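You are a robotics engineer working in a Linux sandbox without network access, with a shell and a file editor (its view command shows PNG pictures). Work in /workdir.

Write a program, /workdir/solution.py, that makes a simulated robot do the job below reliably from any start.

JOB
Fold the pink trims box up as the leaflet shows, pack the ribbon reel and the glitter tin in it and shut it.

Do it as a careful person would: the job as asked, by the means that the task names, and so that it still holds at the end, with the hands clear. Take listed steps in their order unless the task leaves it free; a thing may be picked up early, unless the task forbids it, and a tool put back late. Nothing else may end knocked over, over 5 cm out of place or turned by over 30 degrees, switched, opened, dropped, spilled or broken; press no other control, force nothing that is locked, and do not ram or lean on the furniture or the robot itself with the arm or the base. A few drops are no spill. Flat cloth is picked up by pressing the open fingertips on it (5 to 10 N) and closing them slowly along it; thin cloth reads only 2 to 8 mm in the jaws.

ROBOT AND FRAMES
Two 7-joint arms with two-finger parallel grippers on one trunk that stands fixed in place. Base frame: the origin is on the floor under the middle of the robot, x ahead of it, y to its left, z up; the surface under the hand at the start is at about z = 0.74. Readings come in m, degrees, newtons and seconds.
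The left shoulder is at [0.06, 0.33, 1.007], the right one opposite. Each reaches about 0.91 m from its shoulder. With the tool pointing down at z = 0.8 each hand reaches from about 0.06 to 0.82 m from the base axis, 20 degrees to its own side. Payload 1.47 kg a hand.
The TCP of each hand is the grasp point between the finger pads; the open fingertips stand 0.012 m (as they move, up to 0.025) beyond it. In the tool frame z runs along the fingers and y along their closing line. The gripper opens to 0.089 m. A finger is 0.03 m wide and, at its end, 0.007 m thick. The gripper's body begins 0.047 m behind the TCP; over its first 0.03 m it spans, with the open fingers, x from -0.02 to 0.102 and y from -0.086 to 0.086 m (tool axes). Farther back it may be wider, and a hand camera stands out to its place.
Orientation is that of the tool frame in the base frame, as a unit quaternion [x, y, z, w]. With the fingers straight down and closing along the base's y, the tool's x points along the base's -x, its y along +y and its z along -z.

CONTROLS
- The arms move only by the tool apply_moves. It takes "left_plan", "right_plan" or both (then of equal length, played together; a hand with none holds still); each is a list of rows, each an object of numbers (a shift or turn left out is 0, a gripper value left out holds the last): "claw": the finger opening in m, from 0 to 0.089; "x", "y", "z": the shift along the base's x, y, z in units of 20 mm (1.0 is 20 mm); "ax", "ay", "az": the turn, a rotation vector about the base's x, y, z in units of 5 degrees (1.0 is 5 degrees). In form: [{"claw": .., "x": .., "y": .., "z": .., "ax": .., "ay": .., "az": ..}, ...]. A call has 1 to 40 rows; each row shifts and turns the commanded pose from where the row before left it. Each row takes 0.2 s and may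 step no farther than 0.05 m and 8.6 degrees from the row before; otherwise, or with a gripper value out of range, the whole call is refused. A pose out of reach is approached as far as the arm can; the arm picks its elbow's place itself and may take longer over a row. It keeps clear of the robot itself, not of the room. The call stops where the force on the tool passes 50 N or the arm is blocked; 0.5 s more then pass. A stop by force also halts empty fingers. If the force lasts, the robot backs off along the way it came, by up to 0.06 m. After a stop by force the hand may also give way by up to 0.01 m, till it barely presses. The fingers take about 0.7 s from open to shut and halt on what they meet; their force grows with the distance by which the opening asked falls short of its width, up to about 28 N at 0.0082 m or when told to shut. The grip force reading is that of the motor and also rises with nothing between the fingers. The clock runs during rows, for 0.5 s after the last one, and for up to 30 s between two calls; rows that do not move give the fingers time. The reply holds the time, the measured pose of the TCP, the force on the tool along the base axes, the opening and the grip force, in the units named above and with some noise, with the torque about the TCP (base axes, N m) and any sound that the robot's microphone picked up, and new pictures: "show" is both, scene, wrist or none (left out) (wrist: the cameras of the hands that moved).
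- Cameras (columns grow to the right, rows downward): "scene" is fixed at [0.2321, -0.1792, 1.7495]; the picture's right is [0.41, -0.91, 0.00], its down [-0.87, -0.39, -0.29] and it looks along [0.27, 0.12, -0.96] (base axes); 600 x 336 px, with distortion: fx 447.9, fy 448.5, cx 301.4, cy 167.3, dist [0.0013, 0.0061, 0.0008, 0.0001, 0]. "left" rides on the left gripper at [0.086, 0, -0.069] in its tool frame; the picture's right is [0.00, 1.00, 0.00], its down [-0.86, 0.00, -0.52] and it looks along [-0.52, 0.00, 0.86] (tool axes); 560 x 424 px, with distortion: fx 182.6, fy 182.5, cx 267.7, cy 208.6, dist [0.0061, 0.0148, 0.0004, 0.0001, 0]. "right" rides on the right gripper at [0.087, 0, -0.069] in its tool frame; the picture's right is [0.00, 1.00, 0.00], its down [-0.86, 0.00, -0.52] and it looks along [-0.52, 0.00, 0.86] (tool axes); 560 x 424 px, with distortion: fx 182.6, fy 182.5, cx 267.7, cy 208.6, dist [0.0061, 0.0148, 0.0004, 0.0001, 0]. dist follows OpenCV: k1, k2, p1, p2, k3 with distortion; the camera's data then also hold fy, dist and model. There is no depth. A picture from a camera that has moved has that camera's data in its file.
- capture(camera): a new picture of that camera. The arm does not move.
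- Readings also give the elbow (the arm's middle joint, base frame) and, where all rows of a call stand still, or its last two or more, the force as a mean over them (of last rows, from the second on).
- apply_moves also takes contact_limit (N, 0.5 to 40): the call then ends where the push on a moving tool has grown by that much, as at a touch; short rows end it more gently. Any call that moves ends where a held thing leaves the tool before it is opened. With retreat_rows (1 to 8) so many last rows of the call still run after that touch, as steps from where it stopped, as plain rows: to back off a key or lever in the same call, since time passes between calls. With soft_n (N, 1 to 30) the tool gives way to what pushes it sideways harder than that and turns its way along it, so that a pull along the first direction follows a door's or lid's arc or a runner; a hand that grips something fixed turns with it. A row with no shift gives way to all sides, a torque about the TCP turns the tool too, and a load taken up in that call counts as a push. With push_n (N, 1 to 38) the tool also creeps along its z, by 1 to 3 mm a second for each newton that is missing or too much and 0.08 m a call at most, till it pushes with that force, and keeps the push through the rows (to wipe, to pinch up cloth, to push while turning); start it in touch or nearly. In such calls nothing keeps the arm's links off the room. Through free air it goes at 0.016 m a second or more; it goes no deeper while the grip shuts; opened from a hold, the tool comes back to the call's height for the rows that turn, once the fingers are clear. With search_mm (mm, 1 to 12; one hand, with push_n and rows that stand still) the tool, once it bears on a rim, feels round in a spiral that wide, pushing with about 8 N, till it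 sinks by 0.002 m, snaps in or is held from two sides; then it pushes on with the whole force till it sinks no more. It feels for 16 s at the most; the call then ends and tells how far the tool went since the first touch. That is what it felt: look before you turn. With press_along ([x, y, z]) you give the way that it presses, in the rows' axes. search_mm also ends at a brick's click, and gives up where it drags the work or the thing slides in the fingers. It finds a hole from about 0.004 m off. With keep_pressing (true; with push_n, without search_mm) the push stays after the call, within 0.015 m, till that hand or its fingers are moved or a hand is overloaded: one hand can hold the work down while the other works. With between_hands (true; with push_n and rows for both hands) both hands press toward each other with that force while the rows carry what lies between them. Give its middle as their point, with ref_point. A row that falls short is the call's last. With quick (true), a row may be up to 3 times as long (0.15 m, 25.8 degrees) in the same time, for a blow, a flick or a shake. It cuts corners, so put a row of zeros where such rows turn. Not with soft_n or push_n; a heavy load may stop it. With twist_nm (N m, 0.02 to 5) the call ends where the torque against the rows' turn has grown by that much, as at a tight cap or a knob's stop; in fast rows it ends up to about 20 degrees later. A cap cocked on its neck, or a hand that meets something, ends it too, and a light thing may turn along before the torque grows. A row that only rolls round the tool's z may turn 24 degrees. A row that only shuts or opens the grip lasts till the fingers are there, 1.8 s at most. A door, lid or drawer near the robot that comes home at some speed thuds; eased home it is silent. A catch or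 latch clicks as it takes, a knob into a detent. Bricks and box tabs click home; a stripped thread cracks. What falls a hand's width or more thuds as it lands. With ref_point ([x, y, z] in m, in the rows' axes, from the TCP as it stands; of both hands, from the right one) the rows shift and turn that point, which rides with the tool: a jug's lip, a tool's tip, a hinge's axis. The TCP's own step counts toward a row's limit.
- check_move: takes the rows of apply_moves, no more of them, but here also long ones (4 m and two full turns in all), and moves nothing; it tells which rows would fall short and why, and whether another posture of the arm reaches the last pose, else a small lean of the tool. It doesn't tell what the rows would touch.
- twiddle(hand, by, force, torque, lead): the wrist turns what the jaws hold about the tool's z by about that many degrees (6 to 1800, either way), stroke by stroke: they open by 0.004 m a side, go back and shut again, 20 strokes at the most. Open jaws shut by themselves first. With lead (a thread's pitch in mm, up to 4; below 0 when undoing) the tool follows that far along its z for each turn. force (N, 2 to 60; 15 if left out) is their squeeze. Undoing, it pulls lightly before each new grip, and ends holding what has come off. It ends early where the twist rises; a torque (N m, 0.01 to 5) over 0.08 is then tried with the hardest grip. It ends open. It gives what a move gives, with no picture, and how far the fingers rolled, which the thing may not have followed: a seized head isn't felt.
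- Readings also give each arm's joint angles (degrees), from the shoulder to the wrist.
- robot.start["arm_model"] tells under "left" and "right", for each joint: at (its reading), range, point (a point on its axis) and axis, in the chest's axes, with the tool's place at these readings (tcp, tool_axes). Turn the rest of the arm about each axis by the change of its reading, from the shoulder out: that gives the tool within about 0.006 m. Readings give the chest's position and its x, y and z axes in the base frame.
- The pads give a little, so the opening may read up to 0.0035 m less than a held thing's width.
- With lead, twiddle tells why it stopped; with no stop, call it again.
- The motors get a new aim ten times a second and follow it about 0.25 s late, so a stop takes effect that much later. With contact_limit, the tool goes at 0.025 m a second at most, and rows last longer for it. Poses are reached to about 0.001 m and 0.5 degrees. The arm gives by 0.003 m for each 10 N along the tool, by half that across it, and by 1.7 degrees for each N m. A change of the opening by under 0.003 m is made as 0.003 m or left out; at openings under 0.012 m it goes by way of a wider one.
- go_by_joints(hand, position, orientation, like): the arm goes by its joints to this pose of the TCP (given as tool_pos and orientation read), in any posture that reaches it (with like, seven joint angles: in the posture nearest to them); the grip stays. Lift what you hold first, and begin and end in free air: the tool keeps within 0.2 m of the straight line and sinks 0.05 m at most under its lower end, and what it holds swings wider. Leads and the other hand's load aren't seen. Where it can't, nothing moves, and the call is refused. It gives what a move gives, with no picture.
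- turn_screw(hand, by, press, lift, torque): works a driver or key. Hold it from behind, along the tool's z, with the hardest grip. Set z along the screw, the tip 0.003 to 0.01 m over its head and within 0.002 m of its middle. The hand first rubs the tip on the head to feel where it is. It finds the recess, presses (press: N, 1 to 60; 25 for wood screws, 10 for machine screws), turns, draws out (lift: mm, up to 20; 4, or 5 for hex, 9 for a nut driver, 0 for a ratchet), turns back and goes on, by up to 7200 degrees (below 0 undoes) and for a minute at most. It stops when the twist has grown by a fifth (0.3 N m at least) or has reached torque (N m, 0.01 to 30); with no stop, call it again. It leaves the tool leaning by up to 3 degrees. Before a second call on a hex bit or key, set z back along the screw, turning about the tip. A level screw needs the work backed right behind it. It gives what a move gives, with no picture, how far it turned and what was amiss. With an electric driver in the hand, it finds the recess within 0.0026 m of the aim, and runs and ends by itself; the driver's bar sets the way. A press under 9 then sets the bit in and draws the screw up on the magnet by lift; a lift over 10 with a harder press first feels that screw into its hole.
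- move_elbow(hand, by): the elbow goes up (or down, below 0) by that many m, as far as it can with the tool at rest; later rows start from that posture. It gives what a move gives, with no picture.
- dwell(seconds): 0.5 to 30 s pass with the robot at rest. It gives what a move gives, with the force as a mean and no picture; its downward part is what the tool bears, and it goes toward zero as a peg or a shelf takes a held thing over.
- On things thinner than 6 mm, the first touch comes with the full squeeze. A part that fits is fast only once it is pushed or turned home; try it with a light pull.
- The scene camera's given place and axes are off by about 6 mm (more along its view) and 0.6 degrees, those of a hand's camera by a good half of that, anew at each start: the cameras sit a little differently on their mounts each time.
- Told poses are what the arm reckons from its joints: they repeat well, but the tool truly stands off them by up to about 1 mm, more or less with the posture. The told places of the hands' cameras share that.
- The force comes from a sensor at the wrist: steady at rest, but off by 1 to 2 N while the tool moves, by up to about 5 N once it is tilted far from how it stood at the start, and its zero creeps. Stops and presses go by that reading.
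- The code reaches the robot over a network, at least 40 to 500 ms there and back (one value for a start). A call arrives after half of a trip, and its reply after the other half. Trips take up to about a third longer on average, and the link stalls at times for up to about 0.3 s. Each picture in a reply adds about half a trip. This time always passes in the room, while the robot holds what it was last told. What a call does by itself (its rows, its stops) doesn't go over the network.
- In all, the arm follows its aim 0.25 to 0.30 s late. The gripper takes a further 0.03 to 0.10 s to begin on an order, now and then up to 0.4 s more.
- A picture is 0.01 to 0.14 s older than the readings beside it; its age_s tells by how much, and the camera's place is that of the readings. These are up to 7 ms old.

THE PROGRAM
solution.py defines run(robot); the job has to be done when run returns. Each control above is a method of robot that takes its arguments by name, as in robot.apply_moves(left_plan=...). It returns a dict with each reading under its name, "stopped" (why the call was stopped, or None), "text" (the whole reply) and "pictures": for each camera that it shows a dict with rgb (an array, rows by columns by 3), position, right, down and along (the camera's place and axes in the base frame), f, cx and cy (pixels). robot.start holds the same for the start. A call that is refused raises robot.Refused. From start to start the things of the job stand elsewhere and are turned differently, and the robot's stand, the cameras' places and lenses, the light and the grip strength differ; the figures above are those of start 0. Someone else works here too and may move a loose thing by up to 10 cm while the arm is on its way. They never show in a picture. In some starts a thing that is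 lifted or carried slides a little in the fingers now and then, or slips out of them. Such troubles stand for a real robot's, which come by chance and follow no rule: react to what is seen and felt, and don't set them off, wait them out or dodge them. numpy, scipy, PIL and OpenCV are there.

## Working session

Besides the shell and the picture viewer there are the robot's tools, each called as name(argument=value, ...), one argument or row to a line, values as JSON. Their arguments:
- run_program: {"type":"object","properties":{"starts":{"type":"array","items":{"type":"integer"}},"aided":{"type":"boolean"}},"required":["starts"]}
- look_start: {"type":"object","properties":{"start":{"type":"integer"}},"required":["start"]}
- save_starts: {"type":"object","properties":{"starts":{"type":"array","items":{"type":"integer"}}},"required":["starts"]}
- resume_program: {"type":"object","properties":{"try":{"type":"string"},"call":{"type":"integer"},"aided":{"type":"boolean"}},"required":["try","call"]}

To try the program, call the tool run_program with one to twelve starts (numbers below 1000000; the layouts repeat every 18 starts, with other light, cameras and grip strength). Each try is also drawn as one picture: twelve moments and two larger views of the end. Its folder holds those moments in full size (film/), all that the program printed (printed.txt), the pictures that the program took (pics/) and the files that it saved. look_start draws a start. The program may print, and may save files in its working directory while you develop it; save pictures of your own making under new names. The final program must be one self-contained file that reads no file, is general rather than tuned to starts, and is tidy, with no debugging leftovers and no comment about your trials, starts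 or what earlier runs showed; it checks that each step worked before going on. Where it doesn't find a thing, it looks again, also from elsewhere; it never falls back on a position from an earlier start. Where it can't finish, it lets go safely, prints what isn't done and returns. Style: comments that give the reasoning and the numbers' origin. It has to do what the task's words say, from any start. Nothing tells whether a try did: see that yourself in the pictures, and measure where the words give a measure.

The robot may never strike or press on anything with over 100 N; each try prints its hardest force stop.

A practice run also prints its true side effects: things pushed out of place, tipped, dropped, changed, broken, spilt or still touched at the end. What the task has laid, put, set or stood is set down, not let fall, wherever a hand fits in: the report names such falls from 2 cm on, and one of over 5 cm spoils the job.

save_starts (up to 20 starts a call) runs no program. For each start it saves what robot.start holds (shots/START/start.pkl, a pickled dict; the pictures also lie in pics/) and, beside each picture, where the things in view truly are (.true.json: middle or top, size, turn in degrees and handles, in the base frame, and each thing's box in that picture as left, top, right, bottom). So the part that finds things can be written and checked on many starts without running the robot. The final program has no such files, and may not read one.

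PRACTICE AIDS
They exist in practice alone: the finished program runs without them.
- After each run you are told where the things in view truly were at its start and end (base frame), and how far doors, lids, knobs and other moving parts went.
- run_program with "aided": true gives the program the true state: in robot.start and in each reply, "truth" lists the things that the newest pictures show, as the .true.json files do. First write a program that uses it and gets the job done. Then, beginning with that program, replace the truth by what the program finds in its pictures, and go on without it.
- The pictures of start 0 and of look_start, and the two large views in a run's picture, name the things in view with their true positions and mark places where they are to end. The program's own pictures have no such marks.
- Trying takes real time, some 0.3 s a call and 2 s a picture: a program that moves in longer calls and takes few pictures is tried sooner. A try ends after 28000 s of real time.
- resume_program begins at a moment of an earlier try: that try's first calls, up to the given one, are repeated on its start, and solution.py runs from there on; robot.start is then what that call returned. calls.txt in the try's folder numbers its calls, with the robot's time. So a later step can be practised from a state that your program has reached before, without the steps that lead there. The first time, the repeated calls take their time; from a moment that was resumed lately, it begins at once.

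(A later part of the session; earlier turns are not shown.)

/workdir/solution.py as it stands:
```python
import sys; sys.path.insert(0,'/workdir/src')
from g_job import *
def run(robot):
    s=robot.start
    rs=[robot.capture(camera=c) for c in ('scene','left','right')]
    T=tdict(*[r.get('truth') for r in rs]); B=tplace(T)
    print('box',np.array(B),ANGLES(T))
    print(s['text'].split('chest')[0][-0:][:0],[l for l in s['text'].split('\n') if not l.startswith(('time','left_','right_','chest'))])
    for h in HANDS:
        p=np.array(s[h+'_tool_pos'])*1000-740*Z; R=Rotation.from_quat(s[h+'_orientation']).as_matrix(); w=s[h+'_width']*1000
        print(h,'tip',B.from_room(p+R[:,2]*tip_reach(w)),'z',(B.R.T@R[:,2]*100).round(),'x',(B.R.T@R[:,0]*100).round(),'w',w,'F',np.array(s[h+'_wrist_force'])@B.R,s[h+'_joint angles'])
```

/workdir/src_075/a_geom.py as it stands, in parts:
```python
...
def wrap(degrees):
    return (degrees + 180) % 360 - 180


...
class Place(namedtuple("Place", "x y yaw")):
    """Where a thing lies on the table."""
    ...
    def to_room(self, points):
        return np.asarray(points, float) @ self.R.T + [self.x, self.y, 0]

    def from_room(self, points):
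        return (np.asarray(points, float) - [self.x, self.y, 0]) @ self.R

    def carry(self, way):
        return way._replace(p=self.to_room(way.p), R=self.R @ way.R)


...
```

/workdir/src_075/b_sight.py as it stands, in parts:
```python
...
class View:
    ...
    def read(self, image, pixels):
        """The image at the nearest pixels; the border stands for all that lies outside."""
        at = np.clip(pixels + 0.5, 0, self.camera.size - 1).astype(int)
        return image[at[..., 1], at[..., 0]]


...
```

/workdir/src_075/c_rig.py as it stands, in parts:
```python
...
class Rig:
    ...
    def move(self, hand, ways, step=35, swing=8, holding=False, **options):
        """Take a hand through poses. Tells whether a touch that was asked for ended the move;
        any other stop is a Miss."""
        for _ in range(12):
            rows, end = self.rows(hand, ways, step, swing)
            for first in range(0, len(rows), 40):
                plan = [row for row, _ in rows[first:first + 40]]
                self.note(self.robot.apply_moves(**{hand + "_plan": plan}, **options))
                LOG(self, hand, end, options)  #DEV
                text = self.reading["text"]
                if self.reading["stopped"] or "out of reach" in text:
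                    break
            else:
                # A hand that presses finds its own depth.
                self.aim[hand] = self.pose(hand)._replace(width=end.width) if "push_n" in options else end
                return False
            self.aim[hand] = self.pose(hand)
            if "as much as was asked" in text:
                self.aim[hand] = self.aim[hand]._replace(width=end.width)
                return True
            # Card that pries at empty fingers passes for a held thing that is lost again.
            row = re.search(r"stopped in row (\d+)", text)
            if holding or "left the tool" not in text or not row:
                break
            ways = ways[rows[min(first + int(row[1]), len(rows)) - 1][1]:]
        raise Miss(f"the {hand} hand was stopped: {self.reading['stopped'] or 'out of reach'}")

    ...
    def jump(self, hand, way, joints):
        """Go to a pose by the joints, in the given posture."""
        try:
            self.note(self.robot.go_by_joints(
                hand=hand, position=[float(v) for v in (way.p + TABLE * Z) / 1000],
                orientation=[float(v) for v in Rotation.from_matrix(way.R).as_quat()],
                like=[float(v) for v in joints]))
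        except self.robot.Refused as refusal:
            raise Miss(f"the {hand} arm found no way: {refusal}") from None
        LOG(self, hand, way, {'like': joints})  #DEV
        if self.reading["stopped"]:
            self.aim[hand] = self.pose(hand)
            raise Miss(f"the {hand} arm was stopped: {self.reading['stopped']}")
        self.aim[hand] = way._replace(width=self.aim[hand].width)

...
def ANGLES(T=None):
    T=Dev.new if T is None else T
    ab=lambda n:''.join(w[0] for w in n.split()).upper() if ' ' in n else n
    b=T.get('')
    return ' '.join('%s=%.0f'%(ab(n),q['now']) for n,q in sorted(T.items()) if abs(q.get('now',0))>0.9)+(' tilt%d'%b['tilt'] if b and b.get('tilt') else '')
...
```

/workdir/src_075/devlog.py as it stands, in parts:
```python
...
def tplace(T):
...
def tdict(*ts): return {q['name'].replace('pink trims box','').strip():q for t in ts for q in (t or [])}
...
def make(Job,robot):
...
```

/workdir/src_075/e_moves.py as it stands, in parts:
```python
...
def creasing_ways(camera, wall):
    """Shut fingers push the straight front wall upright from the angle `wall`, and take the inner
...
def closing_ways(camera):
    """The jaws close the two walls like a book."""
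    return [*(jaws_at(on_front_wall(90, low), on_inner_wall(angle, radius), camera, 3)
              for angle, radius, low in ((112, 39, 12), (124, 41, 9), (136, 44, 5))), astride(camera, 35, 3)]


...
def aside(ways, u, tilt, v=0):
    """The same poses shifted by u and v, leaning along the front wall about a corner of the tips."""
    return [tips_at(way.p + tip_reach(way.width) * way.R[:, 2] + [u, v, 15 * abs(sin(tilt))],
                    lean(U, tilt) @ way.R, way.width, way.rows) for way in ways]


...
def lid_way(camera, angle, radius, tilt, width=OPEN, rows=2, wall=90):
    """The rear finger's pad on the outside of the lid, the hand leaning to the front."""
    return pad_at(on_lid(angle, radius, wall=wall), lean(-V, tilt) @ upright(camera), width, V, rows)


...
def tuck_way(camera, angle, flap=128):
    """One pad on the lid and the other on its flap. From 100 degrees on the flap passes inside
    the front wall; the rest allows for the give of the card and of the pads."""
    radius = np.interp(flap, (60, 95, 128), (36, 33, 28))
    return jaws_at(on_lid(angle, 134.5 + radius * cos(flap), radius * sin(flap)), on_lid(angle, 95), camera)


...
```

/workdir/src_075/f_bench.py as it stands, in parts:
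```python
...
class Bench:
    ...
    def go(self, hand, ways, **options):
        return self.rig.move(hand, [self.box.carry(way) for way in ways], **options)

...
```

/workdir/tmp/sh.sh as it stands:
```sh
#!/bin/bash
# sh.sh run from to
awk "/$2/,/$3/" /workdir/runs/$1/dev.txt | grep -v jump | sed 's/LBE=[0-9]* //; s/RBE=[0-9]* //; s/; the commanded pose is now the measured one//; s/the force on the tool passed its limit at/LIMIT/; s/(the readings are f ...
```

View /workdir/m.png

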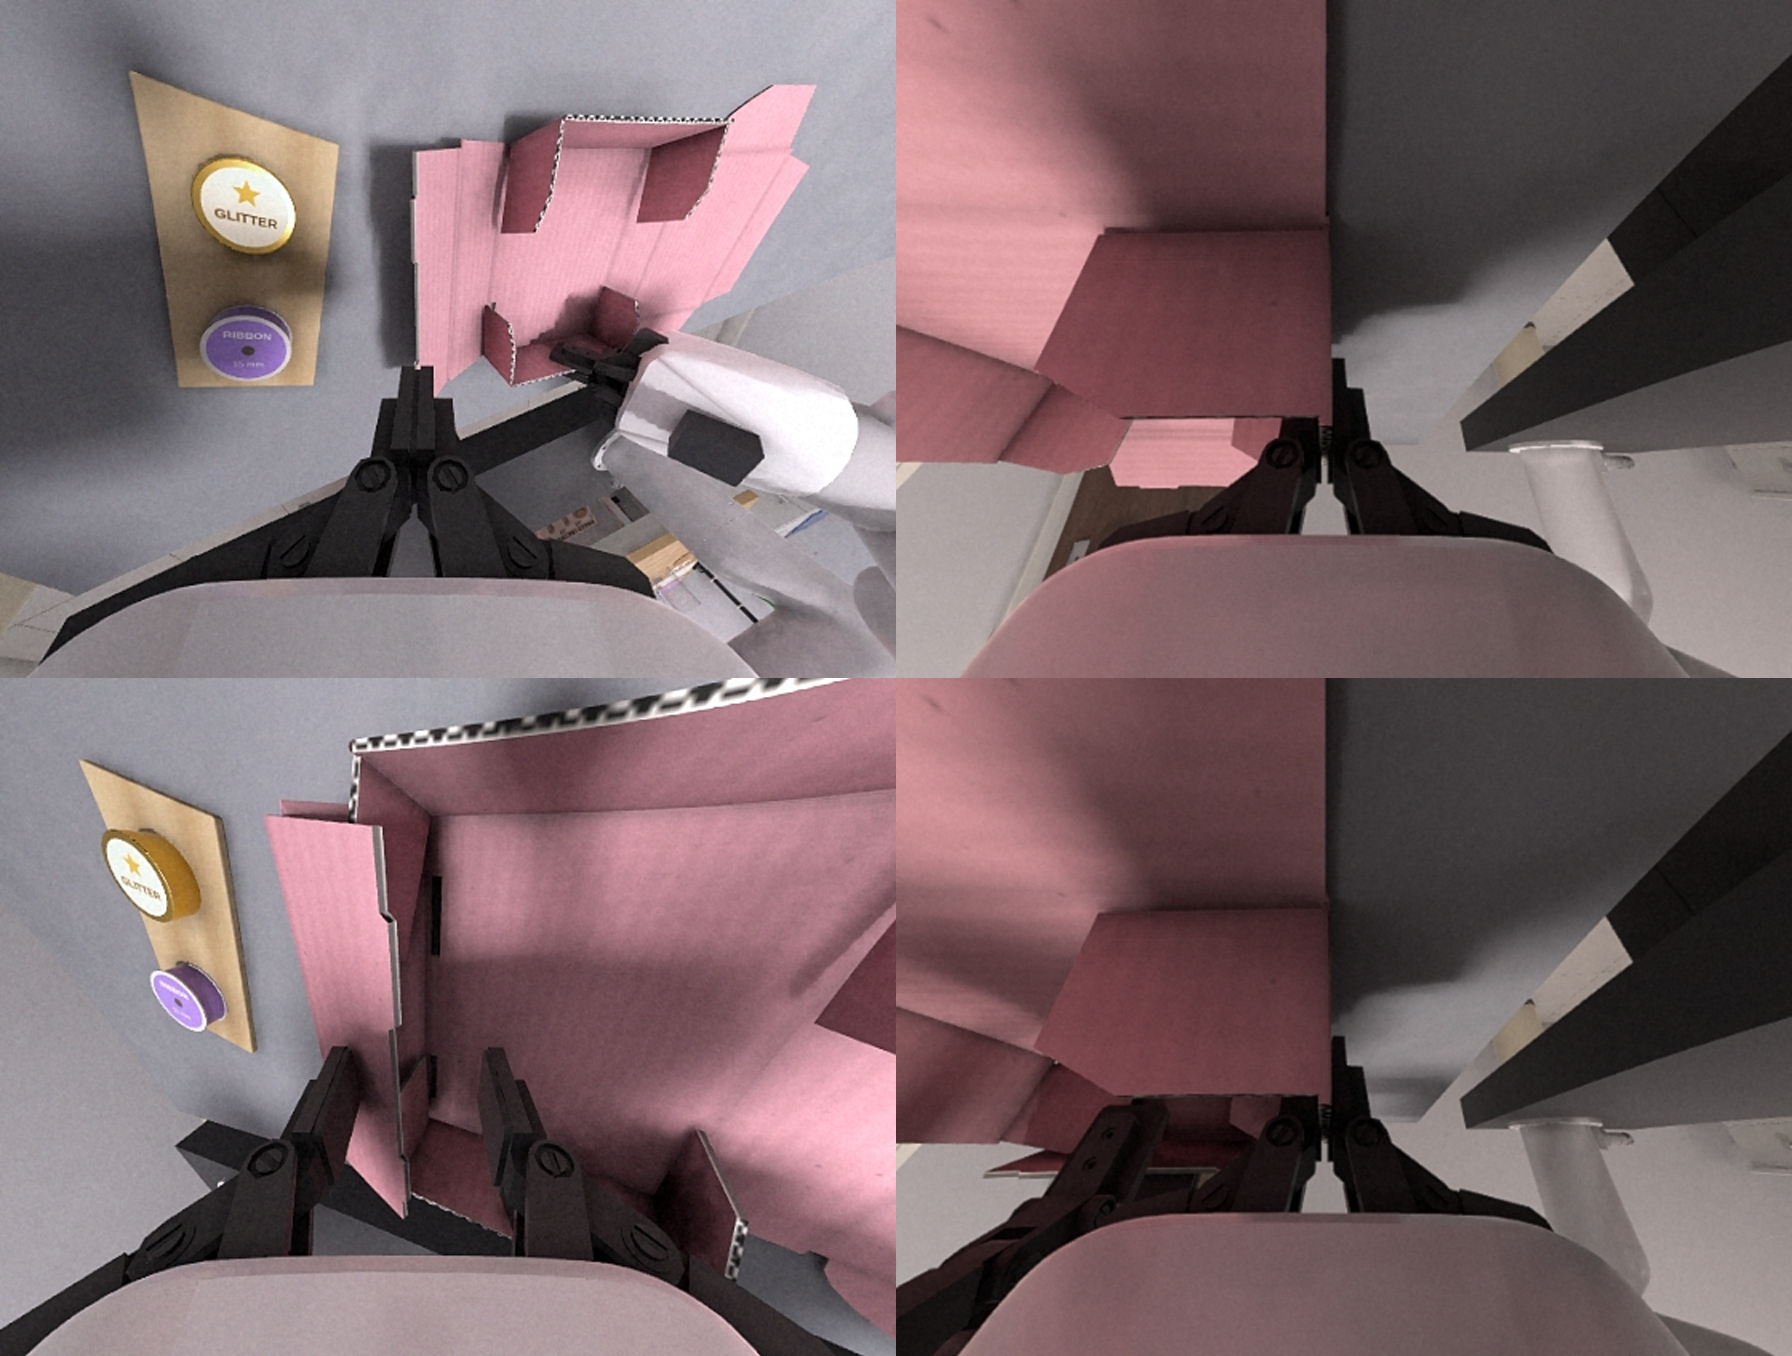

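```bash
cd /workdir; cat > tmp/probe2.py <<'E'
import sys; sys.path.insert(0,'/workdir/src')
from g_job import *
def run(robot):
    job=make(Job,robot)
    rs=[robot.capture(camera=c) for c in ('scene','left','right')]
    T=tdict(*[r.get('truth') for r in rs]); job.box=tplace(T)
    job.rig.aim['left']=job.rig.aim['left']._replace(width=0)
    ways=aside(creasing_ways(-U,40)+closing_ways(-U),0,0,v=-3)
    for i,way in enumerate(ways[:12]):
        job.go('left',[way],show='both')
    print(open('dev.txt').read())
E
cp tmp/probe2.py solution.py
```

```text
(no output)
```

resume_program(
  try="076_start308",
  call=204,
  aided=true,
)

```text
start 308: the program ran to its end; ended at 498 s after 15 calls; force stops 0; side effects: trims box inner is still touched; trims box right side is still touched; picture: runs/080_start308/film.png
truly, at the start (base frame, m): pink trims box middle [0.459, -0.156, 0.741], turned 169.0 degrees; ribbon reel middle [0.476, 0.114, 0.755], turned -115.0 degrees; pink trims box inside top [0.458, -0.157, 0.743], turned 169.0 degrees; glitter tin middle [0.557, 0.076, 0.754], turned -115.0 degrees; pink trims box back wall middle [0.44, -0.252, 0.741], turned to -0.0 degrees (shut 90.0, open 0.0); pink trims box right side middle [0.343, -0.133, 0.741], turned to -0.0 degrees (shut 90.0, open 0.0); ribbon board middle [0.517, 0.095, 0.743], turned -115.0 degrees; pink trims box right back ear middle [0.325, -0.229, 0.741], turned to 0.0 degrees (shut 90.0, open 0.0); pink trims box front wall middle [0.477, -0.059, 0.741], turned to -0.0 degrees (shut 90.0, open 0.0); pink trims box left side middle [0.575, -0.178, 0.741], turned to -0.0 degrees (shut 90.0, open 0.0); pink trims box right front ear middle [0.361, -0.038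, 0.741], turned to -0.0 degrees (shut 90.0, open 0.0); pink trims box wall top middle [0.483, -0.03, 0.741], turned to -0.0 degrees (shut 90.0, open 0.0); pink trims box left back ear middle [0.556, -0.273, 0.741], turned to 0.0 degrees (shut 90.0, open 0.0); pink trims box lid middle [0.423, -0.343, 0.741], turned to 0.0 degrees (shut 90.0, open 0.0); pink trims box inner wall middle [0.488, -0.001, 0.741], turned to -0.0 degrees (shut 90.0, open 0.0); pink trims box right lid wing middle [0.317, -0.327, 0.741], turned to 0.0 degrees (shut 90.0, open 0.0)
truly, at the end (base frame, m): pink trims box middle [0.457, -0.154, 0.742], turned 170.0 degrees; ribbon reel middle [0.476, 0.114, 0.755], turned -115.0 degrees; pink trims box inside top [0.457, -0.156, 0.743], turned 170.0 degrees; glitter tin middle [0.557, 0.076, 0.754], turned -115.0 degrees; pink trims box right side middle [0.367, -0.138, 0.768], turned to 90.0 degrees (shut 90.0, open 0.0); pink trims box inner wall middle [0.465, -0.107, 0.773], turned to 41.6 degrees (shut 90.0, open 0.0); pink trims box wall top middle [0.469, -0.087, 0.794], turned to 98.2 degrees (shut 90.0, open 0.0); pink trims box front wall middle [0.47, -0.084, 0.768], turned to 90.4 degrees (shut 90.0, open 0.0); pink trims box right back ear middle [0.384, -0.209, 0.768], turned to 92.0 degrees (shut 90.0, open 0.0); pink trims box left front ear middle [0.53, -0.098, 0.768], turned to 90.6 degrees (shut 90.0, open 0.0); pink trims box left side middle [0.547, -0.17, 0.768], turned to 90.5 degrees (shut 90.0, open 0.0); pink trims box left back ear middle [0.507, -0.23, 0.768], turned to 92.6 degrees (shut 90.0, open 0.0); pink trims box back wall middle [0.44, -0.251, 0.742], turned to -0.2 degrees (shut 90.0, open 0.0); pink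 trims box right lid wing middle [0.318, -0.327, 0.742], turned to 0.2 degrees (shut 90.0, open 0.0); pink trims box lid middle [0.424, -0.342, 0.742], turned to 0.1 degrees (shut 90.0, open 0.0); ribbon board middle [0.517, 0.095, 0.743], turned -115.0 degrees
truly, parts that move: pink trims box back wall turns from 90 (shut) to 0 (open) degrees: -0 at the start, -0.5 to -0 on the way, -0.2 at the end; pink trims box right side turns from 90 (shut) to 0 (open) degrees: -0 at the start, -0 to 90 on the way, 90 at the end; pink trims box right back ear turns from 90 (shut) to 0 (open) degrees: 0 at the start, 0 to 92 on the way, 92 at the end; pink trims box front wall turns from 90 (shut) to 0 (open) degrees: -0 at the start, -0 to 90.5 on the way, 90.4 at the end; pink trims box left side turns from 90 (shut) to 0 (open) degrees: -0 at the start, -0 to 90.5 on the way, 90.5 at the end; pink trims box right front ear turns from 90 (shut) to 0 (open) degrees: -0 at the start, -0 to 90.1 on the way, 90 at the end; pink trims box wall top turns from 90 (shut) to 0 (open) degrees: -0 at the start, -0 to 98.2 on the way, 98.2 at the end; pink trims box left back ear turns from 90 (shut) to 0 (open) degrees: 0 at the start, 0 to 92.7 on the way, 92.6 at the end
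#1   l tip[  -0.4 -181.8   52.1] e[-0.4 -0.1  0.2] F[0.5 0.6 0.2] w0 FW=28 IW=1 LBE=93 LFE=83 LS=78 RBE=92 RFE=84 RS=89 WT=13 box[0. 0.]
#2   l tip[  -1.3 -131.9   80.8] e[-1.2 -0.7  3.5] F[ 1.  -2.9  4.3] w0 FW=42 IW=6 LBE=93 LFE=83 LS=78 RBE=92 RFE=86 RS=90 WT=23 box[-0.1  2.5]
#3   l tip[  -0.7 -110.3   91.7] e[-0.8 -0.   2.6] F[ 0.2 -1.2  2.7] w0 FW=55 IW=7 LBE=93 LFE=83 LS=78 RBE=92 RFE=87 RS=90 WT=24 box[0.1 2.1]
#4   l tip[ -0.5 -86.6  97.7] e[-0.5 -0.9  2.3] F[ 0.9 -0.9  3.9] w0 FW=68 IW=8 LBE=93 LFE=83 LS=77 RBE=92 RFE=88 RS=90 WT=27 box[0.1 1.5]
#5   l tip[  0.5 -62.8  99.9] e[ 0.3 -0.   0.2] F[ 0.2 -0.7  0.8] w0 FW=84 IW=7 LBE=93 LFE=88 LS=77 RBE=92 RFE=89 RS=89 WT=24 box[-0.1  0.3]
#6   l tip[ -0.1 -43.5  89.7] e[-0.2 -0.7  1.6] F[ 1.2 -1.7  2.6] w0 FW=90 IW=12 LBE=93 LFE=96 LS=77 RBE=92 RFE=90 RS=89 WT=32 box[0.  0.5]
#7   l tip[ -0.4 -32.9  77.2] e[-0.4  0.1  2.6] F[ 1.  -1.2  3.8] w0 FW=90 IW=15 LBE=93 LFE=101 LS=79 RBE=92 RFE=90 RS=89 WT=49 box[-0.1  1.2]
#8   l tip[ -0.2 -27.7  61.5] e[-0.   0.8  3.5] F[1.  0.1 5.1] w0 FW=90 IW=16 LBE=93 LFE=105 LS=84 RBE=92 RFE=90 RS=89 WT=68 box[-0.1  1.2]
#9   l tip[ -0.3 -27.   51.8] e[-0.2  2.   4.2] F[ 1.6 -0.2  5.7] w0 FW=90 IW=15 LBE=93 LFE=103 LS=89 RBE=92 RFE=90 RS=90 WT=82 box[-0.1  1.2]
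#10   l tip[ -0.3 -28.9  42.1] e[-0.2  2.5  3.9] F[0.7 1.1 5.2] w0 FW=90 IW=16 LBE=93 LFE=93 LS=90 RBE=92 RFE=90 RS=90 WT=96 box[-0.1  1.2]
#11   l tip[  0.1 -33.   35. ] e[0.2 3.4 4.9] F[0.9 1.6 5.9] w0 FW=90 IW=27 LBE=93 LFE=92 LS=90 RBE=92 RFE=90 RS=90 WT=98 box[0. 0.]
#12   l tip[  0.2 -37.8  28.9] e[0.4 4.2 5.2] F[0.9 3.2 6.6] w0 FW=90 IW=41 LBE=93 LFE=91 LS=90 RBE=92 RFE=90 RS=90 WT=98 box[ 0.1 -0.3]
```

```bash
cd /workdir; cat src/b_sight.py
```

```text
from b_arm import *

# ---------------------------------------------------------------------------------------
# Pictures. Colours are taken as logarithms relative to the grey table, which rids them of
# the camera's cast and of shadows: "red" is log(R/G), "blue" is log(B/G), "light" is log G.

PINK_RED = 0.29  # the card's red


def ramp(values, zero, one):
    return np.clip((values - zero) / (one - zero), 0, 1)


class Camera:
    """What stays the same in all pictures of a camera: its lens, its colour cast, and how it
    sits on its mount (a shift in mm and a turn in degrees, both in its own axes)."""

    def __init__(self, name, picture):
        self.mount = np.zeros(6)
        self.doubt = np.repeat([7.0, 0.6] if name == "scene" else [3.5, 0.35], 3)
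        self.focal = np.array([picture["f"], picture.get("fy", picture["f"])])
        self.centre = np.array([picture["cx"], picture["cy"]])
        self.size = np.array(picture["rgb"].shape[1::-1])
        lens = np.array([[self.focal[0], 0, self.centre[0]], [0, self.focal[1], self.centre[1]], [0, 0, 1]])
        self.maps = cv2.initUndistortRectifyMap(lens, np.array(picture.get("dist", np.zeros(5)), float),
                                                None, lens, tuple(self.size.tolist()), cv2.CV_32FC1)
        self.grey = None


class View:
    def __init__(self, camera, picture, balls):
        self.camera = camera
        self.told = (np.array(picture["position"]) * 1000 - TABLE * Z,
                     Rotation.from_matrix(np.column_stack(
                         [picture[axis] for axis in ("right", "down", "along")])).as_matrix())
        rgb = cv2.remap(np.asarray(picture["rgb"], np.float32), *camera.maps, cv2.INTER_LINEAR,
                        borderMode=cv2.BORDER_REPLICATE)
        logs = np.log(cv2.GaussianBlur(rgb, (0, 0), 0.7) + 4)
        colour = np.dstack([logs[..., 0] - logs[..., 1], logs[..., 2] - logs[..., 1], logs[..., 1]])

        # On every fourth pixel: is the robot in the way, and is the working area behind it?
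        self.coarse = np.dstack(np.meshgrid(*(np.arange(1.5, size, 4) for size in camera.size)))
        eye, rays = self.eye(), self.rays(self.coarse)
        apart = np.linalg.norm(balls[:, :3] - eye, axis=1)
        balls, apart = (values[apart > balls[:, 3] + 25] for values in (balls, apart))
        free = (rays @ (balls[:, :3] - eye).T < np.sqrt(apart ** 2 - (balls[:, 3] + 5) ** 2)).all(-1)
        self.free = self.spread(free)
        self.free &= (np.abs(np.dstack(camera.maps) - camera.size / 2 + 0.5) < camera.size / 2 - 2).all(-1)
        self.free[[0, -1]] = self.free[:, [0, -1]] = False
        spots = eye - rays * (eye[2] / np.minimum(rays[..., 2:], -1e-3))
        ahead = free & (np.abs(spots[..., :2] - [520, -100]) < [250, 480]).all(-1)
        samples = colour[2::4, 2::4][ahead]
        if camera.grey is None:
            camera.grey = commonest_grey(samples)
        self.red, self.blue, self.light = (colour - camera.grey).transpose(2, 0, 1)
        lit = ramp(self.light, -2.0, -1.5)  # the colour of black things is only noise
        self.pink = (lit * ramp(self.red - 0.8 * np.abs(self.blue - 0.02), 0, PINK_RED - 0.02)).astype(np.float32)

    def spread(self, mask):
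        """A mask on every fourth pixel, brought to the picture's size."""
        return cv2.resize(mask.astype(np.uint8), tuple(self.camera.size.tolist()), interpolation=cv2.INTER_NEAREST) > 0

    def eye(self):
        return self.told[0] + self.told[1] @ self.camera.mount[:3]

    def axes(self):
        return self.told[1] @ Rotation.from_rotvec(self.camera.mount[3:], degrees=True).as_matrix()

    def project(self, points):
        """Pixels of points; those behind the camera land far outside the picture."""
        local = (points - self.eye()) @ self.axes()
        pixels = local[..., :2] / np.maximum(local[..., 2:], 1) * self.camera.focal + self.camera.centre
        return np.where(local[..., 2:] > 10, pixels, -1e4)

    def rays(self, pixels):
        flat = (pixels - self.camera.centre) / self.camera.focal
        rays = np.concatenate([flat, np.ones_like(flat[..., :1])], -1) @ self.axes().T
        return rays / np.linalg.norm(rays, axis=-1, keepdims=True)

    def read(self, image, pixels):
        """The image at the nearest pixels; the border stands for all that lies outside."""
        at = np.clip(pixels + 0.5, 0, self.camera.size - 1).astype(int)
        return image[at[..., 1], at[..., 0]]


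def commonest_grey(colours):
    """The table's colour: the commonest one, with a handicap on red so that the card never wins."""
    colours = colours[colours[:, 2] > np.log(50)]
    counts, *edges = np.histogram2d(colours[:, 0], colours[:, 1], 80, [(-0.4, 0.4)] * 2)
    counts = cv2.GaussianBlur(counts, (0, 0), 1.5) * np.exp(-edges[0][1:, None] / 0.15)
    peak = [edge[i] + 0.005 for edge, i in zip(edges, np.unravel_index(counts.argmax(), counts.shape))]
    return np.median(colours[(np.abs(colours[:, :2] - peak) < 0.03).all(1)], 0)


# ---------------------------------------------------------------------------------------
# Finding things: a thing is where points on it have its colour and points round it do not.

def hunt(views, colour, inside, outside, xs, ys, yaws, allowed=None):
    """The best place on a grid (of those that pass the test `allowed`), refined by halving
    the steps, and its score (-1 to 1)."""
    points = np.vstack([inside, outside])
    weights = np.concatenate([np.full(len(part), sign * 0.5 / len(part))
                              for part, sign in ((inside, 1), (outside, -1))])
    images = [np.where(view.free, 2 * colour(view) - 1, 0).astype(np.float32) for view in views]

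    def scores(places):
        result = []
        for part in np.array_split(places, len(places) // 2000 + 1):
            c, s = cos(part[:, 2:]), sin(part[:, 2:])
            spots = np.dstack([part[:, :1] + c * points[:, 0] - s * points[:, 1],
                               part[:, 1:2] + s * points[:, 0] + c * points[:, 1],
                               np.tile(points[:, 2], (len(part), 1))])
            total, seen = 0, 0
            for view, image in zip(views, images):
                pixels = view.project(spots)
                total = total + view.read(image, pixels) @ weights
                seen = seen + view.read(view.free, pixels) @ np.abs(weights)
            # Views that show nothing of a place neither count for it nor against it.
            result.append(total / np.maximum(seen, 0.8))
        return np.concatenate(result)

    places = np.array(list(product(xs, ys, yaws)), float)
    if allowed:
        places = places[allowed(places * [1, 1, 0])]
        if not len(places):
            return None, -1
    step = np.array([axis[1] - axis[0] if len(axis) > 1 else 0 for axis in (xs, ys, yaws)], float)
    around = np.array(list(product((0, -1, 1), repeat=3)))
    for _ in range(5):
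        step /= 2
        best = places[np.argsort(-scores(places))[:24]]
        places = np.unique((best[:, None] + around * step).reshape(-1, 3), axis=0)
    final = scores(places)
    near = np.abs(places - places[final.argmax()]).max(1) < 15
    return Place(*places[near & (final >= final.max() - 0.005)].mean(0)), final.max()


def rectangle(half_x, half_y, spacing, z=0.0):
    rim = along_outline([(-half_x, -half_y), (half_x, -half_y), (half_x, half_y), (-half_x, half_y)], spacing)
    return np.column_stack([rim, np.full(len(rim), z)])


def ring(radius, z, count=16):
    return np.array([radius * heading(angle) + z * Z for angle in np.arange(count) * 360 / count])


def panel_chart():
    """The flat blank at one pixel a mm, each panel drawn with its number."""
    chart = np.zeros((640, 320), np.uint8)
    for number, panel in enumerate(PANELS.values(), 1):
        cv2.fillPoly(chart, [np.round((np.array(panel.outline) + [160, 320]) * 16).astype(np.int32)],
                     number, shift=4)
    return chart


CHART = panel_chart()


def chart_at(points):
    at = np.clip(points[..., :2] + [160.5, 320.5], 0, [319, 639]).astype(int)
    return CHART[at[..., 1], at[..., 0]]


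def covered(view, pixels, place, angles):
    """Which of the pixels are pink, if the box lies and is folded so: those where the nearest
    card shows its face, for its cut edges are not pink."""
    eye, rays = place.from_room(view.eye()), view.rays(pixels) @ place.R
    pink, nearest = np.zeros(pixels.shape[:-1], bool), np.full(pixels.shape[:-1], np.inf)
    groups = {}
    for number, (R, shift) in enumerate(fold(angles).values(), 1):
        groups.setdefault(id(R), (R, shift, []))[2].append(number)
    for R, shift, numbers in groups.values():
        origin, directions = (eye - shift) @ R, rays @ R
        face = CARD * (origin[2] > CARD / 2)
        for depth in np.linspace(0, CARD, 4):
            way = (depth - origin[2]) / (directions[..., 2] + 1e-9)
            hit = (way > 0) & (way < nearest) & np.isin(chart_at(origin + way[..., None] * directions), numbers)
            pink[hit], nearest[hit] = depth == face, way[hit]
    return pink


def find_box(views, angles):
    """The box's rough place, wherever it may lie."""
    grid = np.array([(u, v, CARD) for u in range(-132, 133, 24) for v in range(-175, 300, 26)], float)
    frames = [None, *fold(angles).values()]
    inside = np.array([frames[number][0] @ point + frames[number][1]
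                       for point, number in zip(grid, chart_at(grid)) if number])
    around = np.array([(u, v, 0) for u in range(-180, 181, 15) for v in range(-215, 340, 15)], float)
    rim = card_points(angles)
    gap = gaps(around[:, None], 0, np.vstack([rim, inside]) * [1, 1, 0], 0)
    outside = around[(gap > 20) & (gap < 35)]
    return hunt(views, lambda view: view.pink, inside[::2], outside[::2],
                np.arange(200, 860, 30), np.arange(-550, 400, 30), np.arange(0, 360, 12))


LEAFLET_RISE, LEAFLET_HALF = np.array([193.0, 0, 265]), 210.0
BOARD_HALF, BOARD_TOP = (45.0, 90.0), 6.0
# The reel is 52 mm across and 18 high, the tin 48 and 17. Glare can turn either top white,
# so both are looked for as one kind of disc.
DISC_WIDTH, DISC_HEIGHT = 50.0, 18.0


def find_leaflet(views):
    """The middle of the leaflet's foot; its x points away from the robot. The paper is lighter
    and yellower than the table. Pink, which is both on it and before it, counts for neither."""
    def paper(view):
        return 0.5 * view.pink + (1 - view.pink) * ramp(view.light - 2.5 * view.blue, 0.15, 0.45)

    def border(margin):
        edge = LEAFLET_HALF + margin
        foot = [(-margin, y, 0) if margin > 0 else -margin * unit(LEAFLET_RISE) + y * V
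                for y in np.linspace(-edge, edge, 14)]
        return np.array(foot + [t * LEAFLET_RISE + y * V for t in np.linspace(0.1, 0.6, 6) for y in (-edge, edge)])

    return hunt(views, paper, np.vstack([border(-8), border(-25)]), np.vstack([border(8), border(25)]),
                np.arange(480, 1000, 18), np.arange(-520, 400, 24), np.arange(-28, 29, 7))


def find_board(views):
    """The wooden board on which the reel and the tin lie."""
    x, y = BOARD_HALF
    return hunt(views, lambda view: ramp(np.abs(view.blue), 0.06, 0.18),
                np.vstack([rectangle(x - m, y - m, 30, BOARD_TOP) for m in (5, 16)]),
                np.vstack([rectangle(x + m, y + m, 40) for m in (7, 18)]),
                np.arange(200, 860, 16), np.arange(-600, 560, 16), np.arange(0, 180, 18))


def disc_colour(view, box, angles):
    """The reel's purple, the tin's gold rim (blue -0.55, where wood has -0.3), its cream label, or
    glare. Before the card, anything that is not pink will do: the reel's underside is plain."""
    pale = np.maximum(ramp(view.blue, -0.03, -0.09), ramp(view.light, 0.2, 0.35)) * ramp(view.red, 0.15, 0.09)
    card = view.spread(covered(view, view.coarse, box, angles))
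    return np.maximum.reduce([ramp(view.blue, 0.06, 0.2), ramp(view.blue, -0.34, -0.46), pale, card * (1 - view.pink)])


def centred(view, spot, z):
    """A disc's side draws the colour search off by some mm. Its top is a pattern of circles,
    so the true middle is where rings round it differ most from their neighbours."""
    spots = spot + np.array(list(product(range(-12, 13), range(-12, 13), [0])))
    pixels = view.project(spots[:, None, None] + np.array([ring(radius, z, 24) for radius in range(12, 31, 2)]))
    means = np.dstack([view.read(image, pixels).mean(2) for image in (view.red, view.blue, view.light)])
    return spots[((means[:, 2:] - means[:, :-2]) ** 2).sum((1, 2)).argmax()]


def find_discs(view, box, angles, floor, allowed, least=0.62):
    """The middles of up to two discs that lie at the height `floor`, at places that pass the
    test `allowed`. The bluer one, which is the reel, comes first."""
    top = np.vstack([ring(radius, floor + DISC_HEIGHT, count) for radius, count in ((21, 16), (15, 8), (8, 4))])
    around = np.vstack([ring(radius, floor + DISC_HEIGHT / 2) for radius in (33, 39)])
    colour, spots = disc_colour(view, box, angles), []

    def free(points):
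        # More than 45 degrees from straight down, the picture shows the room beyond the table.
        below = np.linalg.norm(points - view.eye() * [1, 1, 0], axis=1) < view.eye()[2]
        return below & allowed(points) & (gaps(points[:, None], 0, spots) > DISC_WIDTH - 8)

    for _ in range(2):
        place, score = hunt([view], lambda _: colour, top, around,
                            np.arange(180, 860, 8), np.arange(-600, 560, 8), [0], free)
        DISCLOG(place, score)  #DEV
        if score > least:
            spots.append(centred(view, place.to_room([0, 0, 0]), floor + DISC_HEIGHT))
    return sorted(spots, key=lambda spot: -view.read(view.blue, view.project(top + spot)).mean())


# ---------------------------------------------------------------------------------------
# Measuring the box: its model's outline is fitted to the edges between pink and not pink.

def rim_points(spacing=7):
    """Points along the panels' rims: panel, place on the flat blank, and way along the rim."""
    numbers, points, ways = [], [], []
    for number, panel in enumerate(PANELS.values()):
        corners = np.column_stack([panel.outline, np.zeros(len(panel.outline))])
        sense = np.sign(np.cross(corners, np.roll(corners, -1, 0))[:, 2].sum())
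        for a, b in zip(corners, np.roll(corners, -1, 0)):
            count = int(np.linalg.norm(b - a) / spacing)
            for part in (np.arange(count) + 0.5) / max(count, 1):
                numbers.append(number)
                points.append(a + (b - a) * part)
                ways.append(sense * unit(b - a))
    return np.array(numbers), np.array(points), np.array(ways)


RIM_PANELS, RIM_POINTS, RIM_WAYS = rim_points()


def folded(points, panels, place, angles):
    """Points of the flat blank, each on the panel with the given index, in the room."""
    R, shift = map(np.array, zip(*fold(angles).values()))
    return place.to_room(np.einsum("nij,...nj->...ni", R[panels], points) + shift[panels])


def outline_edges(view, place, angles, reach):
    """The rim points that should lie on the outline, and how far from each, within `reach`
    pixels along the normal, the outline really is (NaN where there is none)."""
    probes = RIM_POINTS + np.array([0 * RIM_WAYS, CARD * Z + 0 * RIM_WAYS, RIM_WAYS, np.cross(Z, RIM_WAYS)])
    probes = folded(probes, RIM_PANELS, place, angles)
    lower, upper, ahead, inward = view.project(probes)
    normals = (ahead - lower)[:, ::-1] * [1, -1]
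    normals /= np.linalg.norm(normals, axis=1, keepdims=True) + 1e-9
    normals *= np.where(((inward - lower) * normals).sum(1) > 0, -1, 1)[:, None]
    top = ((probes[1] - probes[0]) * (view.eye() - probes[0])).sum(1) > 0  # which face is seen
    pixels = np.where(top[:, None], upper, lower)

    def across(distances, chosen):
        return pixels[chosen, None] + np.array(distances)[:, None] * normals[chosen, None]

    chosen = np.flatnonzero(view.read(view.free, across([-reach - 2, 0, reach + 2], slice(None))).all(1))
    chosen = chosen[(covered(view, across([-4, -2, 2, 4], chosen), place, angles) == [1, 1, 0, 0]).all(1)]
    misses = np.zeros(0)
    if len(chosen):
        distances = np.arange(-reach - 3, reach + 3.1, 0.5)
        profiles = cv2.remap(view.pink, across(distances, chosen).astype(np.float32), None, cv2.INTER_LINEAR)
        windows = np.lib.stride_tricks.sliding_window_view(profiles, 13, axis=1)
        drops = windows[..., :4].mean(-1) - windows[..., -4:].mean(-1)
        rows, best = np.arange(len(chosen)), (drops + 0.2 * (windows[..., 4] - windows[..., 8])).argmax(1)
        # The area under the profile tells where the step lies, to a fraction of a pixel.
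        window, drop = windows[rows, best], drops[rows, best]
        share = (window[:, 2:-2].mean(1) - window[:, -4:].mean(1)) / np.maximum(drop, 0.1)
        misses = np.where(drop > 0.45, distances[best + 6] + 4.5 * (share - 0.5), np.nan)
    points = RIM_POINTS[chosen] + np.outer(top[chosen], CARD * Z)
    return points, RIM_PANELS[chosen], normals[chosen], misses


def fit_box(views, place, angles, cameras=(), reaches=(12, 9, 6, 4, 3, 3)):
    """Refine the box's place, the angles of its raised panels and the mounts of `cameras`.
    Also tells what share of the expected outline was found."""
    names = [name for name, angle in angles.items() if angle]
    start = np.concatenate([place, [angles[name] for name in names], *[0 * c.mount for c in cameras]])
    locked = ROLLED if is_rolled(angles) else {}
    doubt = np.concatenate([[20, 20, 8], [1.0 if name in locked else 5.0 for name in names],
                            *[camera.doubt for camera in cameras]])
    values = np.concatenate([start[:3 + len(names)], *[camera.mount for camera in cameras]])

    def unpack(values):
        for camera, mount in zip(cameras, values[3 + len(names):].reshape(-1, 6)):
            camera.mount = mount
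        return Place(*values[:3]), dict(zip(names, values[3:]))

    for reach in reaches:
        edges = [outline_edges(view, *unpack(values), reach) for view in views]
        misses = np.concatenate([edge[3] for edge in edges])

        def positions(values):
            state = unpack(values)
            return np.concatenate([(view.project(folded(points, panels, *state)) * normals).sum(1)
                                   for view, (points, panels, normals, _) in zip(views, edges)])

        found, now = np.isfinite(misses), positions(values)
        slopes = np.column_stack([(positions(values + 0.01 * nudge) - now)[found] / 0.01
                                  for nudge in np.eye(len(values))])
        step = np.zeros(len(values))
        for _ in range(6):
            # Neighbouring edge points err alike, so each counts as good to 1.5 pixels only.
            weights = 1 / 1.5 ** 2 / (1 + ((misses[found] - slopes @ step) / (0.25 * reach)) ** 2)
            step = np.linalg.solve(slopes.T * weights @ slopes + np.diag(doubt ** -2),
                                   slopes.T * weights @ misses[found] + (start - values) / doubt ** 2)
        values = values + step
    FITLOG(locals())
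    return *unpack(values), ((np.abs(misses[found] - slopes @ step) < 1.5).sum() + 3) / (len(misses) + 4)


def likeliest(views, place, angles, states):
    """Of several ways in which some panels may stand, the one whose silhouette matches best.
    The first is the one expected, and wins where the pictures cannot tell."""
    if len(states) == 1:
        return states[0]
    scores = np.zeros(len(states))
    names = [name for name, frames in zip(PANELS, zip(*(fold({**angles, **state}).values() for state in states)))
             if any(not np.allclose(R, frames[0][0]) for R, _ in frames)]
    moving = np.isin(RIM_PANELS, [list(PANELS).index(name) for name in names])
    swept = np.vstack([folded(RIM_POINTS[moving], RIM_PANELS[moving], place, {**angles, **state}) for state in states])
    for view in views:
        corners = np.clip(view.project(swept), 0, view.camera.size)
        pixels = np.array(list(product(*map(np.arange, corners.min(0), corners.max(0), (2, 2))))).reshape(-1, 2)
        evidence = view.read(view.free, pixels) * (2 * view.read(view.pink, pixels) - 1)
        scores += [evidence @ covered(view, pixels, place, {**angles, **state}) for state in states]
    STATELOG(states, scores)  #DEV
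    scores[0] += 5
    return states[scores.argmax()]


def recognise(views, place, angles, states):
    """Which of several states the box is in, and its fit. A wrong guess at the folds pulls the
    fit aside, so guess and fit are improved in turn; a state that fits badly is ruled out."""
    tried, state = [], states[0]
    while len(tried) < 6:
        place, fitted, share = fit_box(views, place, {**angles, **state})
        tried.append((state, place, fitted, share))
        states = [each for each in states if each is not state or share > 0.8]
        if not states:
            break
        state = likeliest(views, place, angles, states)
        for result in tried:
            if result[0] is state:
                return result
    return max(tried, key=lambda result: result[3])

#DEV
LAST={}
def FITLOG(l): LAST.update(l)
def STATELOG(states,scores): LAST['states']=states; LAST['scores']=scores.copy()
DISCS=[]
def DISCLOG(place,score): DISCS.append((place,score))
```

```bash
cd /workdir; awk 'NR>370 && NR<480' runs/076_start307/calls.txt | tr '\n' ';' | sed 's/go_by_joints/J/g; s/apply_moves/M/g; s/capture/C/g; s/ s / /g'; echo; tmp/sh.sh 077_start307 "shut the lid" "end real" 200
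```

```text
371 832.0 C;372 833.3 M;373 836.1 M;374 838.0 M;375 840.5 M;376 840.6 C;377 842.2 M;378 843.9 M;379 845.5 M;380 847.6 M;381 851.0 J;382 851.1 C;383 852.5 M;384 855.9 J;385 856.0 C;386 860.5 J;387 862.3 M;388 864.8 J;389 864.9 C;390 866.1 M;391 867.2 M;392 869.7 M;393 872.3 M;394 877.8 M;395 879.8 M;396 881.1 M;397 883.5 J;398 883.7 C;399 887.1 J;400 887.4 C;401 891.2 J;402 892.3 M;403 895.0 J;404 895.1 C;405 896.5 M;406 899.0 M;407 901.7 M;408 904.8 J;409 905.0 C;410 907.0 M;411 908.4 M;412 911.6 M;413 912.9 M;414 914.2 M;415 915.6 M;416 920.7 M;417 923.2 M;418 923.4 C;419 923.7 C;420 925.4 M;421 928.6 M;422 929.7 M;423 930.9 M;424 932.4 M;425 934.8 J;426 936.3 M;427 938.5 M;428 940.6 M;429 942.4 M;430 945.2 M;431 948.5 J;432 948.6 C;433 952.6 J;434 952.8 C;435 956.7 J;436 958.0 M;437 961.4 J;438 961.6 C;439 965.4 J;440 968.0 J;441 968.2 C;442 978.2 J;443 979.5 M;444 982.6 J;445 982.8 C;446 984.9 M;447 987.5 M;448 990.1 M;449 993.5 J;450 993.6 C;451 995.7 M;452 1000.1 M;453 1001.7 M;454 1001.9 C;455 1002.1 C;456 1003.9 M;457 1007.0 M;458 1008.1 M;459 1009.5 M;460 1011.1 M;461 1013.5 J;462 1015.0 M;463 1017.1 M;464 1019.2 M;465 1022.5 J;466 1022.7 C;467 1024.6 M;468 1028.2 J;469 1028.3 C;470 1031.4 J;471 1032.8 M;472 1035.5 J;473 1035.6 C;474 1038.6 J;475 1041.3 J;476 1041.5 C;477 1051.1 J;478 1052.5 M;479 1055.4 J;
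#383 ===== shut the lid 0 real 1329 sim 849
#383   place [591.9 -15.  180. ] spare 0, here 0
#383   place [591.9   0.  160. ] spare 0, here 0
#383   place [591.9 -60.  180. ] spare 25, here 0
#383   place [591.9 -30.  200. ] spare 35, here 0
#383 plan left  score 35 spare 35
#385   l tip[ 401.5 -228.2  217.7] e[-0.4 -0.4 -0.1] F[0.3 0.1 0.6] w36
#387 glance 599 -3 159.3 share 0.77/106 err[-1.1 -1.1] -0.6
#388   l tip[ 94.5   0.3 108.8] e[-0.   0.2  0.2] F[ 0.4 -0.2  0.8] w36
#389   l tip[94.   0.2 73.7] e[-0.4  0.1  0.7] F[0.1 0.  0.8] w36
#390   l tip[94.1  0.3 27.5] e[-0.4  0.3 -0.5] F[0.3 0.2 0.5] w36
#391   l tip[90.6 -0.  27.5] e[-0.9 -0.  -0.2] F[0.6 0.1 1. ] w3
#392   l tip[64.6 85.3 28. ] e[-0.6 -0.5 -0.3] F[ 0.4 -0.   0.7] w3
#393   l tip[90.9  0.3 29.4] e[-0.5  0.3 -0.2] F[ 0.3 -0.2  0.5] w46
#394   l tip[ 90.7   0.3 109.2] e[-0.7  0.2  0.4] F[0.  0.3 0.3] w46
#398 survey 593 -30 199.8 share 0.95/370 err[0.1 0.4] -0.2 | FW=88/90 WT=82/82 IW=97/97 LF=76/? RS=89/90 RLW=98/98 RBE=93/93 RFE=90/90 LS=90/90 LLW=98/? LBE=93/92 LFE=90/90
#398 plan right hinge[ 0.  71.5] along[ 1. -0.] cam[-1.  0.] score 27 spare 35 hold [ 91.5 -18.   32. ] z[  0.  69. -72.] x[  0. -72. -69.]
#402   l tip[ 146.2 -457.1  217.9] e[-0.3  0.1  0.2] F[ 0.5 -0.3  0.2] w36
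#404 glance 597 -34 201.2 share 0.63/160 err[-1.9  5.3] 1.2
#405   l tip[ 94.2 -17.9  76.9] e[-0.3  0.1 -0. ] F[-0.9 -0.5  0.5] w36
#406   l tip[ 94.  -17.6  32.4] e[-0.5  0.4  0.5] F[-1.2 -0.5  0.3] w36
#407   l tip[ 90.9 -17.1  32.1] e[-0.6  0.7  0.3] F[-0.4 -0.4  0.4] w3
#409 glance 595 -31 199.6 share 0.82/135 err[-0.4  0.9] -0.2
#410   r tip[  3.9 221.4 113.9] e[ 0.1 -0.2  0.5] F[-0.1  0.5  0.2] w89
#411   r tip[  3.4 241.6  60.2] e[-0.4 -0.1 -0.2] F[ 0.2 -0.1  0.4] w89
#412   r tip[  3.5 224.7  13.4] e[-0.3  0.2 -0. ] F[-0.1  0.3  0.1] w89
#413   r tip[  3.7 222.7   6. ] e[-0.1  0.1  0.4] F[-0.   0.2  1. ] w89
#414   r tip[  3.5 215.    6.1] e[-0.3  2.3  0.3] F[-0.8  3.8  0.2] w89
#415   r tip[  0.1  29.9 190.3] e[ 0.1  0.2 -0.4] F[0.3 1.1 0.1] w89
#416   r tip[  0.3 -56.8 130.5] e[ 0.2  0.1 -0.2] F[0.3 1.4 1. ] w89 BW=90 FW=90 IW=97 LLW=99 LS=90 lid=45 LF=76 RLW=98 RS=90 WT=82 box[-0.3 -0.9]
#418 lid up [    0.  -7365.6]
#419   r tip[  0.2 -40.1 133.2] e[ 0.1 -1.2  0.7] F[-0.2  0.7  1.3] w89 BW=90 FW=90 IW=97 LFE=90 LLW=99 LS=90 lid=45 LF=76 RLW=98 RS=90 WT=82 box[-0.5 -1. ]
#420   r tip[ -0.1 -12.1 122.2] e[-0.1 -0.1  1. ] F[-0.6 -0.7  2.5] w33 BW=87 FW=90 IW=97 LFE=90 LLW=99 LS=90 lid=50 LF=119 RLW=98 RS=90 WT=82 box[-0.4 -0.1]
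#421   l tip[ 91.8 -17.1  31.5] e[-0.3  0.6  0.1] F[-1.2 -0.9  0.5] w24
#422   l tip[ 92.3 -66.1  81.5] e[ 0.1  0.3 -0.1] F[-0.8 -0.8  0.5] w24
#423   l tip[  92.3 -186.2  121.1] e[ 0.1  0.2 -0.5] F[-0.8 -0.7  0.4] w24
#425   r tip[ -0.3 -23.5 103.3] e[-0.1  0.5  1. ] F[0.  0.  1.5] w33 BW=87 FW=90 IW=97 LFE=90 LLW=99 LS=90 lid=61 LF=117 RLW=98 RS=90 WT=82 box[-0.   1.9]
#426   r tip[ -0.  -33.3  74.9] e[0.1 0.2 0.8] F[1.  0.6 1.3] w33 BW=90 FW=90 IW=97 LFE=90 LLW=99 LS=90 lid=74 LF=111 RLW=98 RS=90 WT=82 box[-0.1  7. ]
#427   r tip[ -0.1 -68.4  71.4] e[-0.1  0.3  0.2] F[0.2 1.  1.1] w89 BW=89 FW=90 IW=97 LFE=90 LLW=99 LS=90 lid=77 LF=97 RLW=98 RS=90 WT=82 box[-0.5  0.1]
#428   r tip[  0.2 -80.1  43.5] e[0.1 0.4 0.2] F[0.  0.4 1.2] w89 BW=89 FW=90 IW=97 LFE=90 LLW=99 LS=90 lid=87 LF=92 RLW=98 RS=90 WT=82 box[  0.3 -10. ]
#429   r tip[  0.  -80.8  32.4] e[ 0.  -0.1  0.9] F[0.9 0.6 3.1] w89 BW=89 FW=90 IW=97 LFE=90 LLW=99 LS=90 lid=93 LF=87 RLW=98 RS=90 WT=82 box[  0.3 -10. ]
#433   r tip[ -0.2 -78.7  56.9] e[-0.3  0.2 -0. ] F[0.  0.6 0.2] w89 BW=88 FW=90 IW=97 LFE=90 LLW=99 LS=90 lid=93 LF=87 RLW=98 RS=90 WT=82 box[  0.1 -10.1]
#434   r tip[  1.  -78.2 284. ] e[  1.    0.6 -10.5] F[-0.1  0.6  0.1] w88 :: right hand out of reach, approached as far as the arm can: row 7 (row 7: the arm is stretched; short by 0.01 m and 0.0 deg
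#435   r tip[  4.9 -77.5 295. ] e[-0.2 -0.6  0.4] F[ 0.1  0.8 -0.2] w88
#441   l tip[ 147.5 -457.   230. ] e[-0.2  0.3  0.1] F[-0.1 -0.5  0.6] w89
#446 survey 590 -21 199.7 share 0.92/800 err[ 0.2 -0.4] -0.1 | FW=88/90 WT=82/82 IW=97/97 BW=83/88 lid=93/93 LF=90/87 RS=89/90 RLW=90/98 RBE=84/91 RFE=90/? LS=90/90 LLW=90/99 LBE=85/91 LFE=90/? | best
#447 ===== end real 1761 sim 1053
```

```bash
cd /workdir; cat > tmp/probe3.py <<'E'
import sys; sys.path.insert(0,'/workdir/src')
from g_job import *
def run(robot):
    job=make(Job,robot); rig=job.rig
    rs=[robot.capture(camera=c) for c in ('scene','left','right')]
    T=tdict(*[r.get('truth') for r in rs]); B=tplace(T)
    print(np.array(B),ANGLES(T))
    hand=min(HANDS,key=lambda h:np.linalg.norm(B.from_room(rig.pose(h).p)-[0,0,130]))
    pose=rig.pose(hand); camera=U*np.sign((B.R.T@pose.R[:,0])[0])
    w=tuck_way(camera,46,128); R=pose.R@w.R.T; yaw=np.degrees(np.arctan2(R[1,0],R[0,0])); o=pose.p-Place(0,0,yaw).to_room(w.p)
    job.box=Place(o[0],o[1],yaw); print(hand,'belief err',B.from_room(o),wrap(yaw-B.yaw))
    rig.aim[hand]=job.box.carry(w)
    go=lambda ways,**k: job.go(hand,ways,show='both',**k)
    for a in (52,58): go([tuck_way(camera,a)])
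    for a in (64,69,74): go([tuck_way(camera,a)],contact_limit=7)
    go([lid_way(camera, 76, 100, 12, width, 1) for width in (45, 55, 65, 75, OPEN)])
    for a in (80,84,87): 
        if go([lid_way(camera, a, 112, 25)],contact_limit=12): break
    print(open('dev.txt').read())
E
cp tmp/probe3.py solution.py
```

```text
(no output)
```

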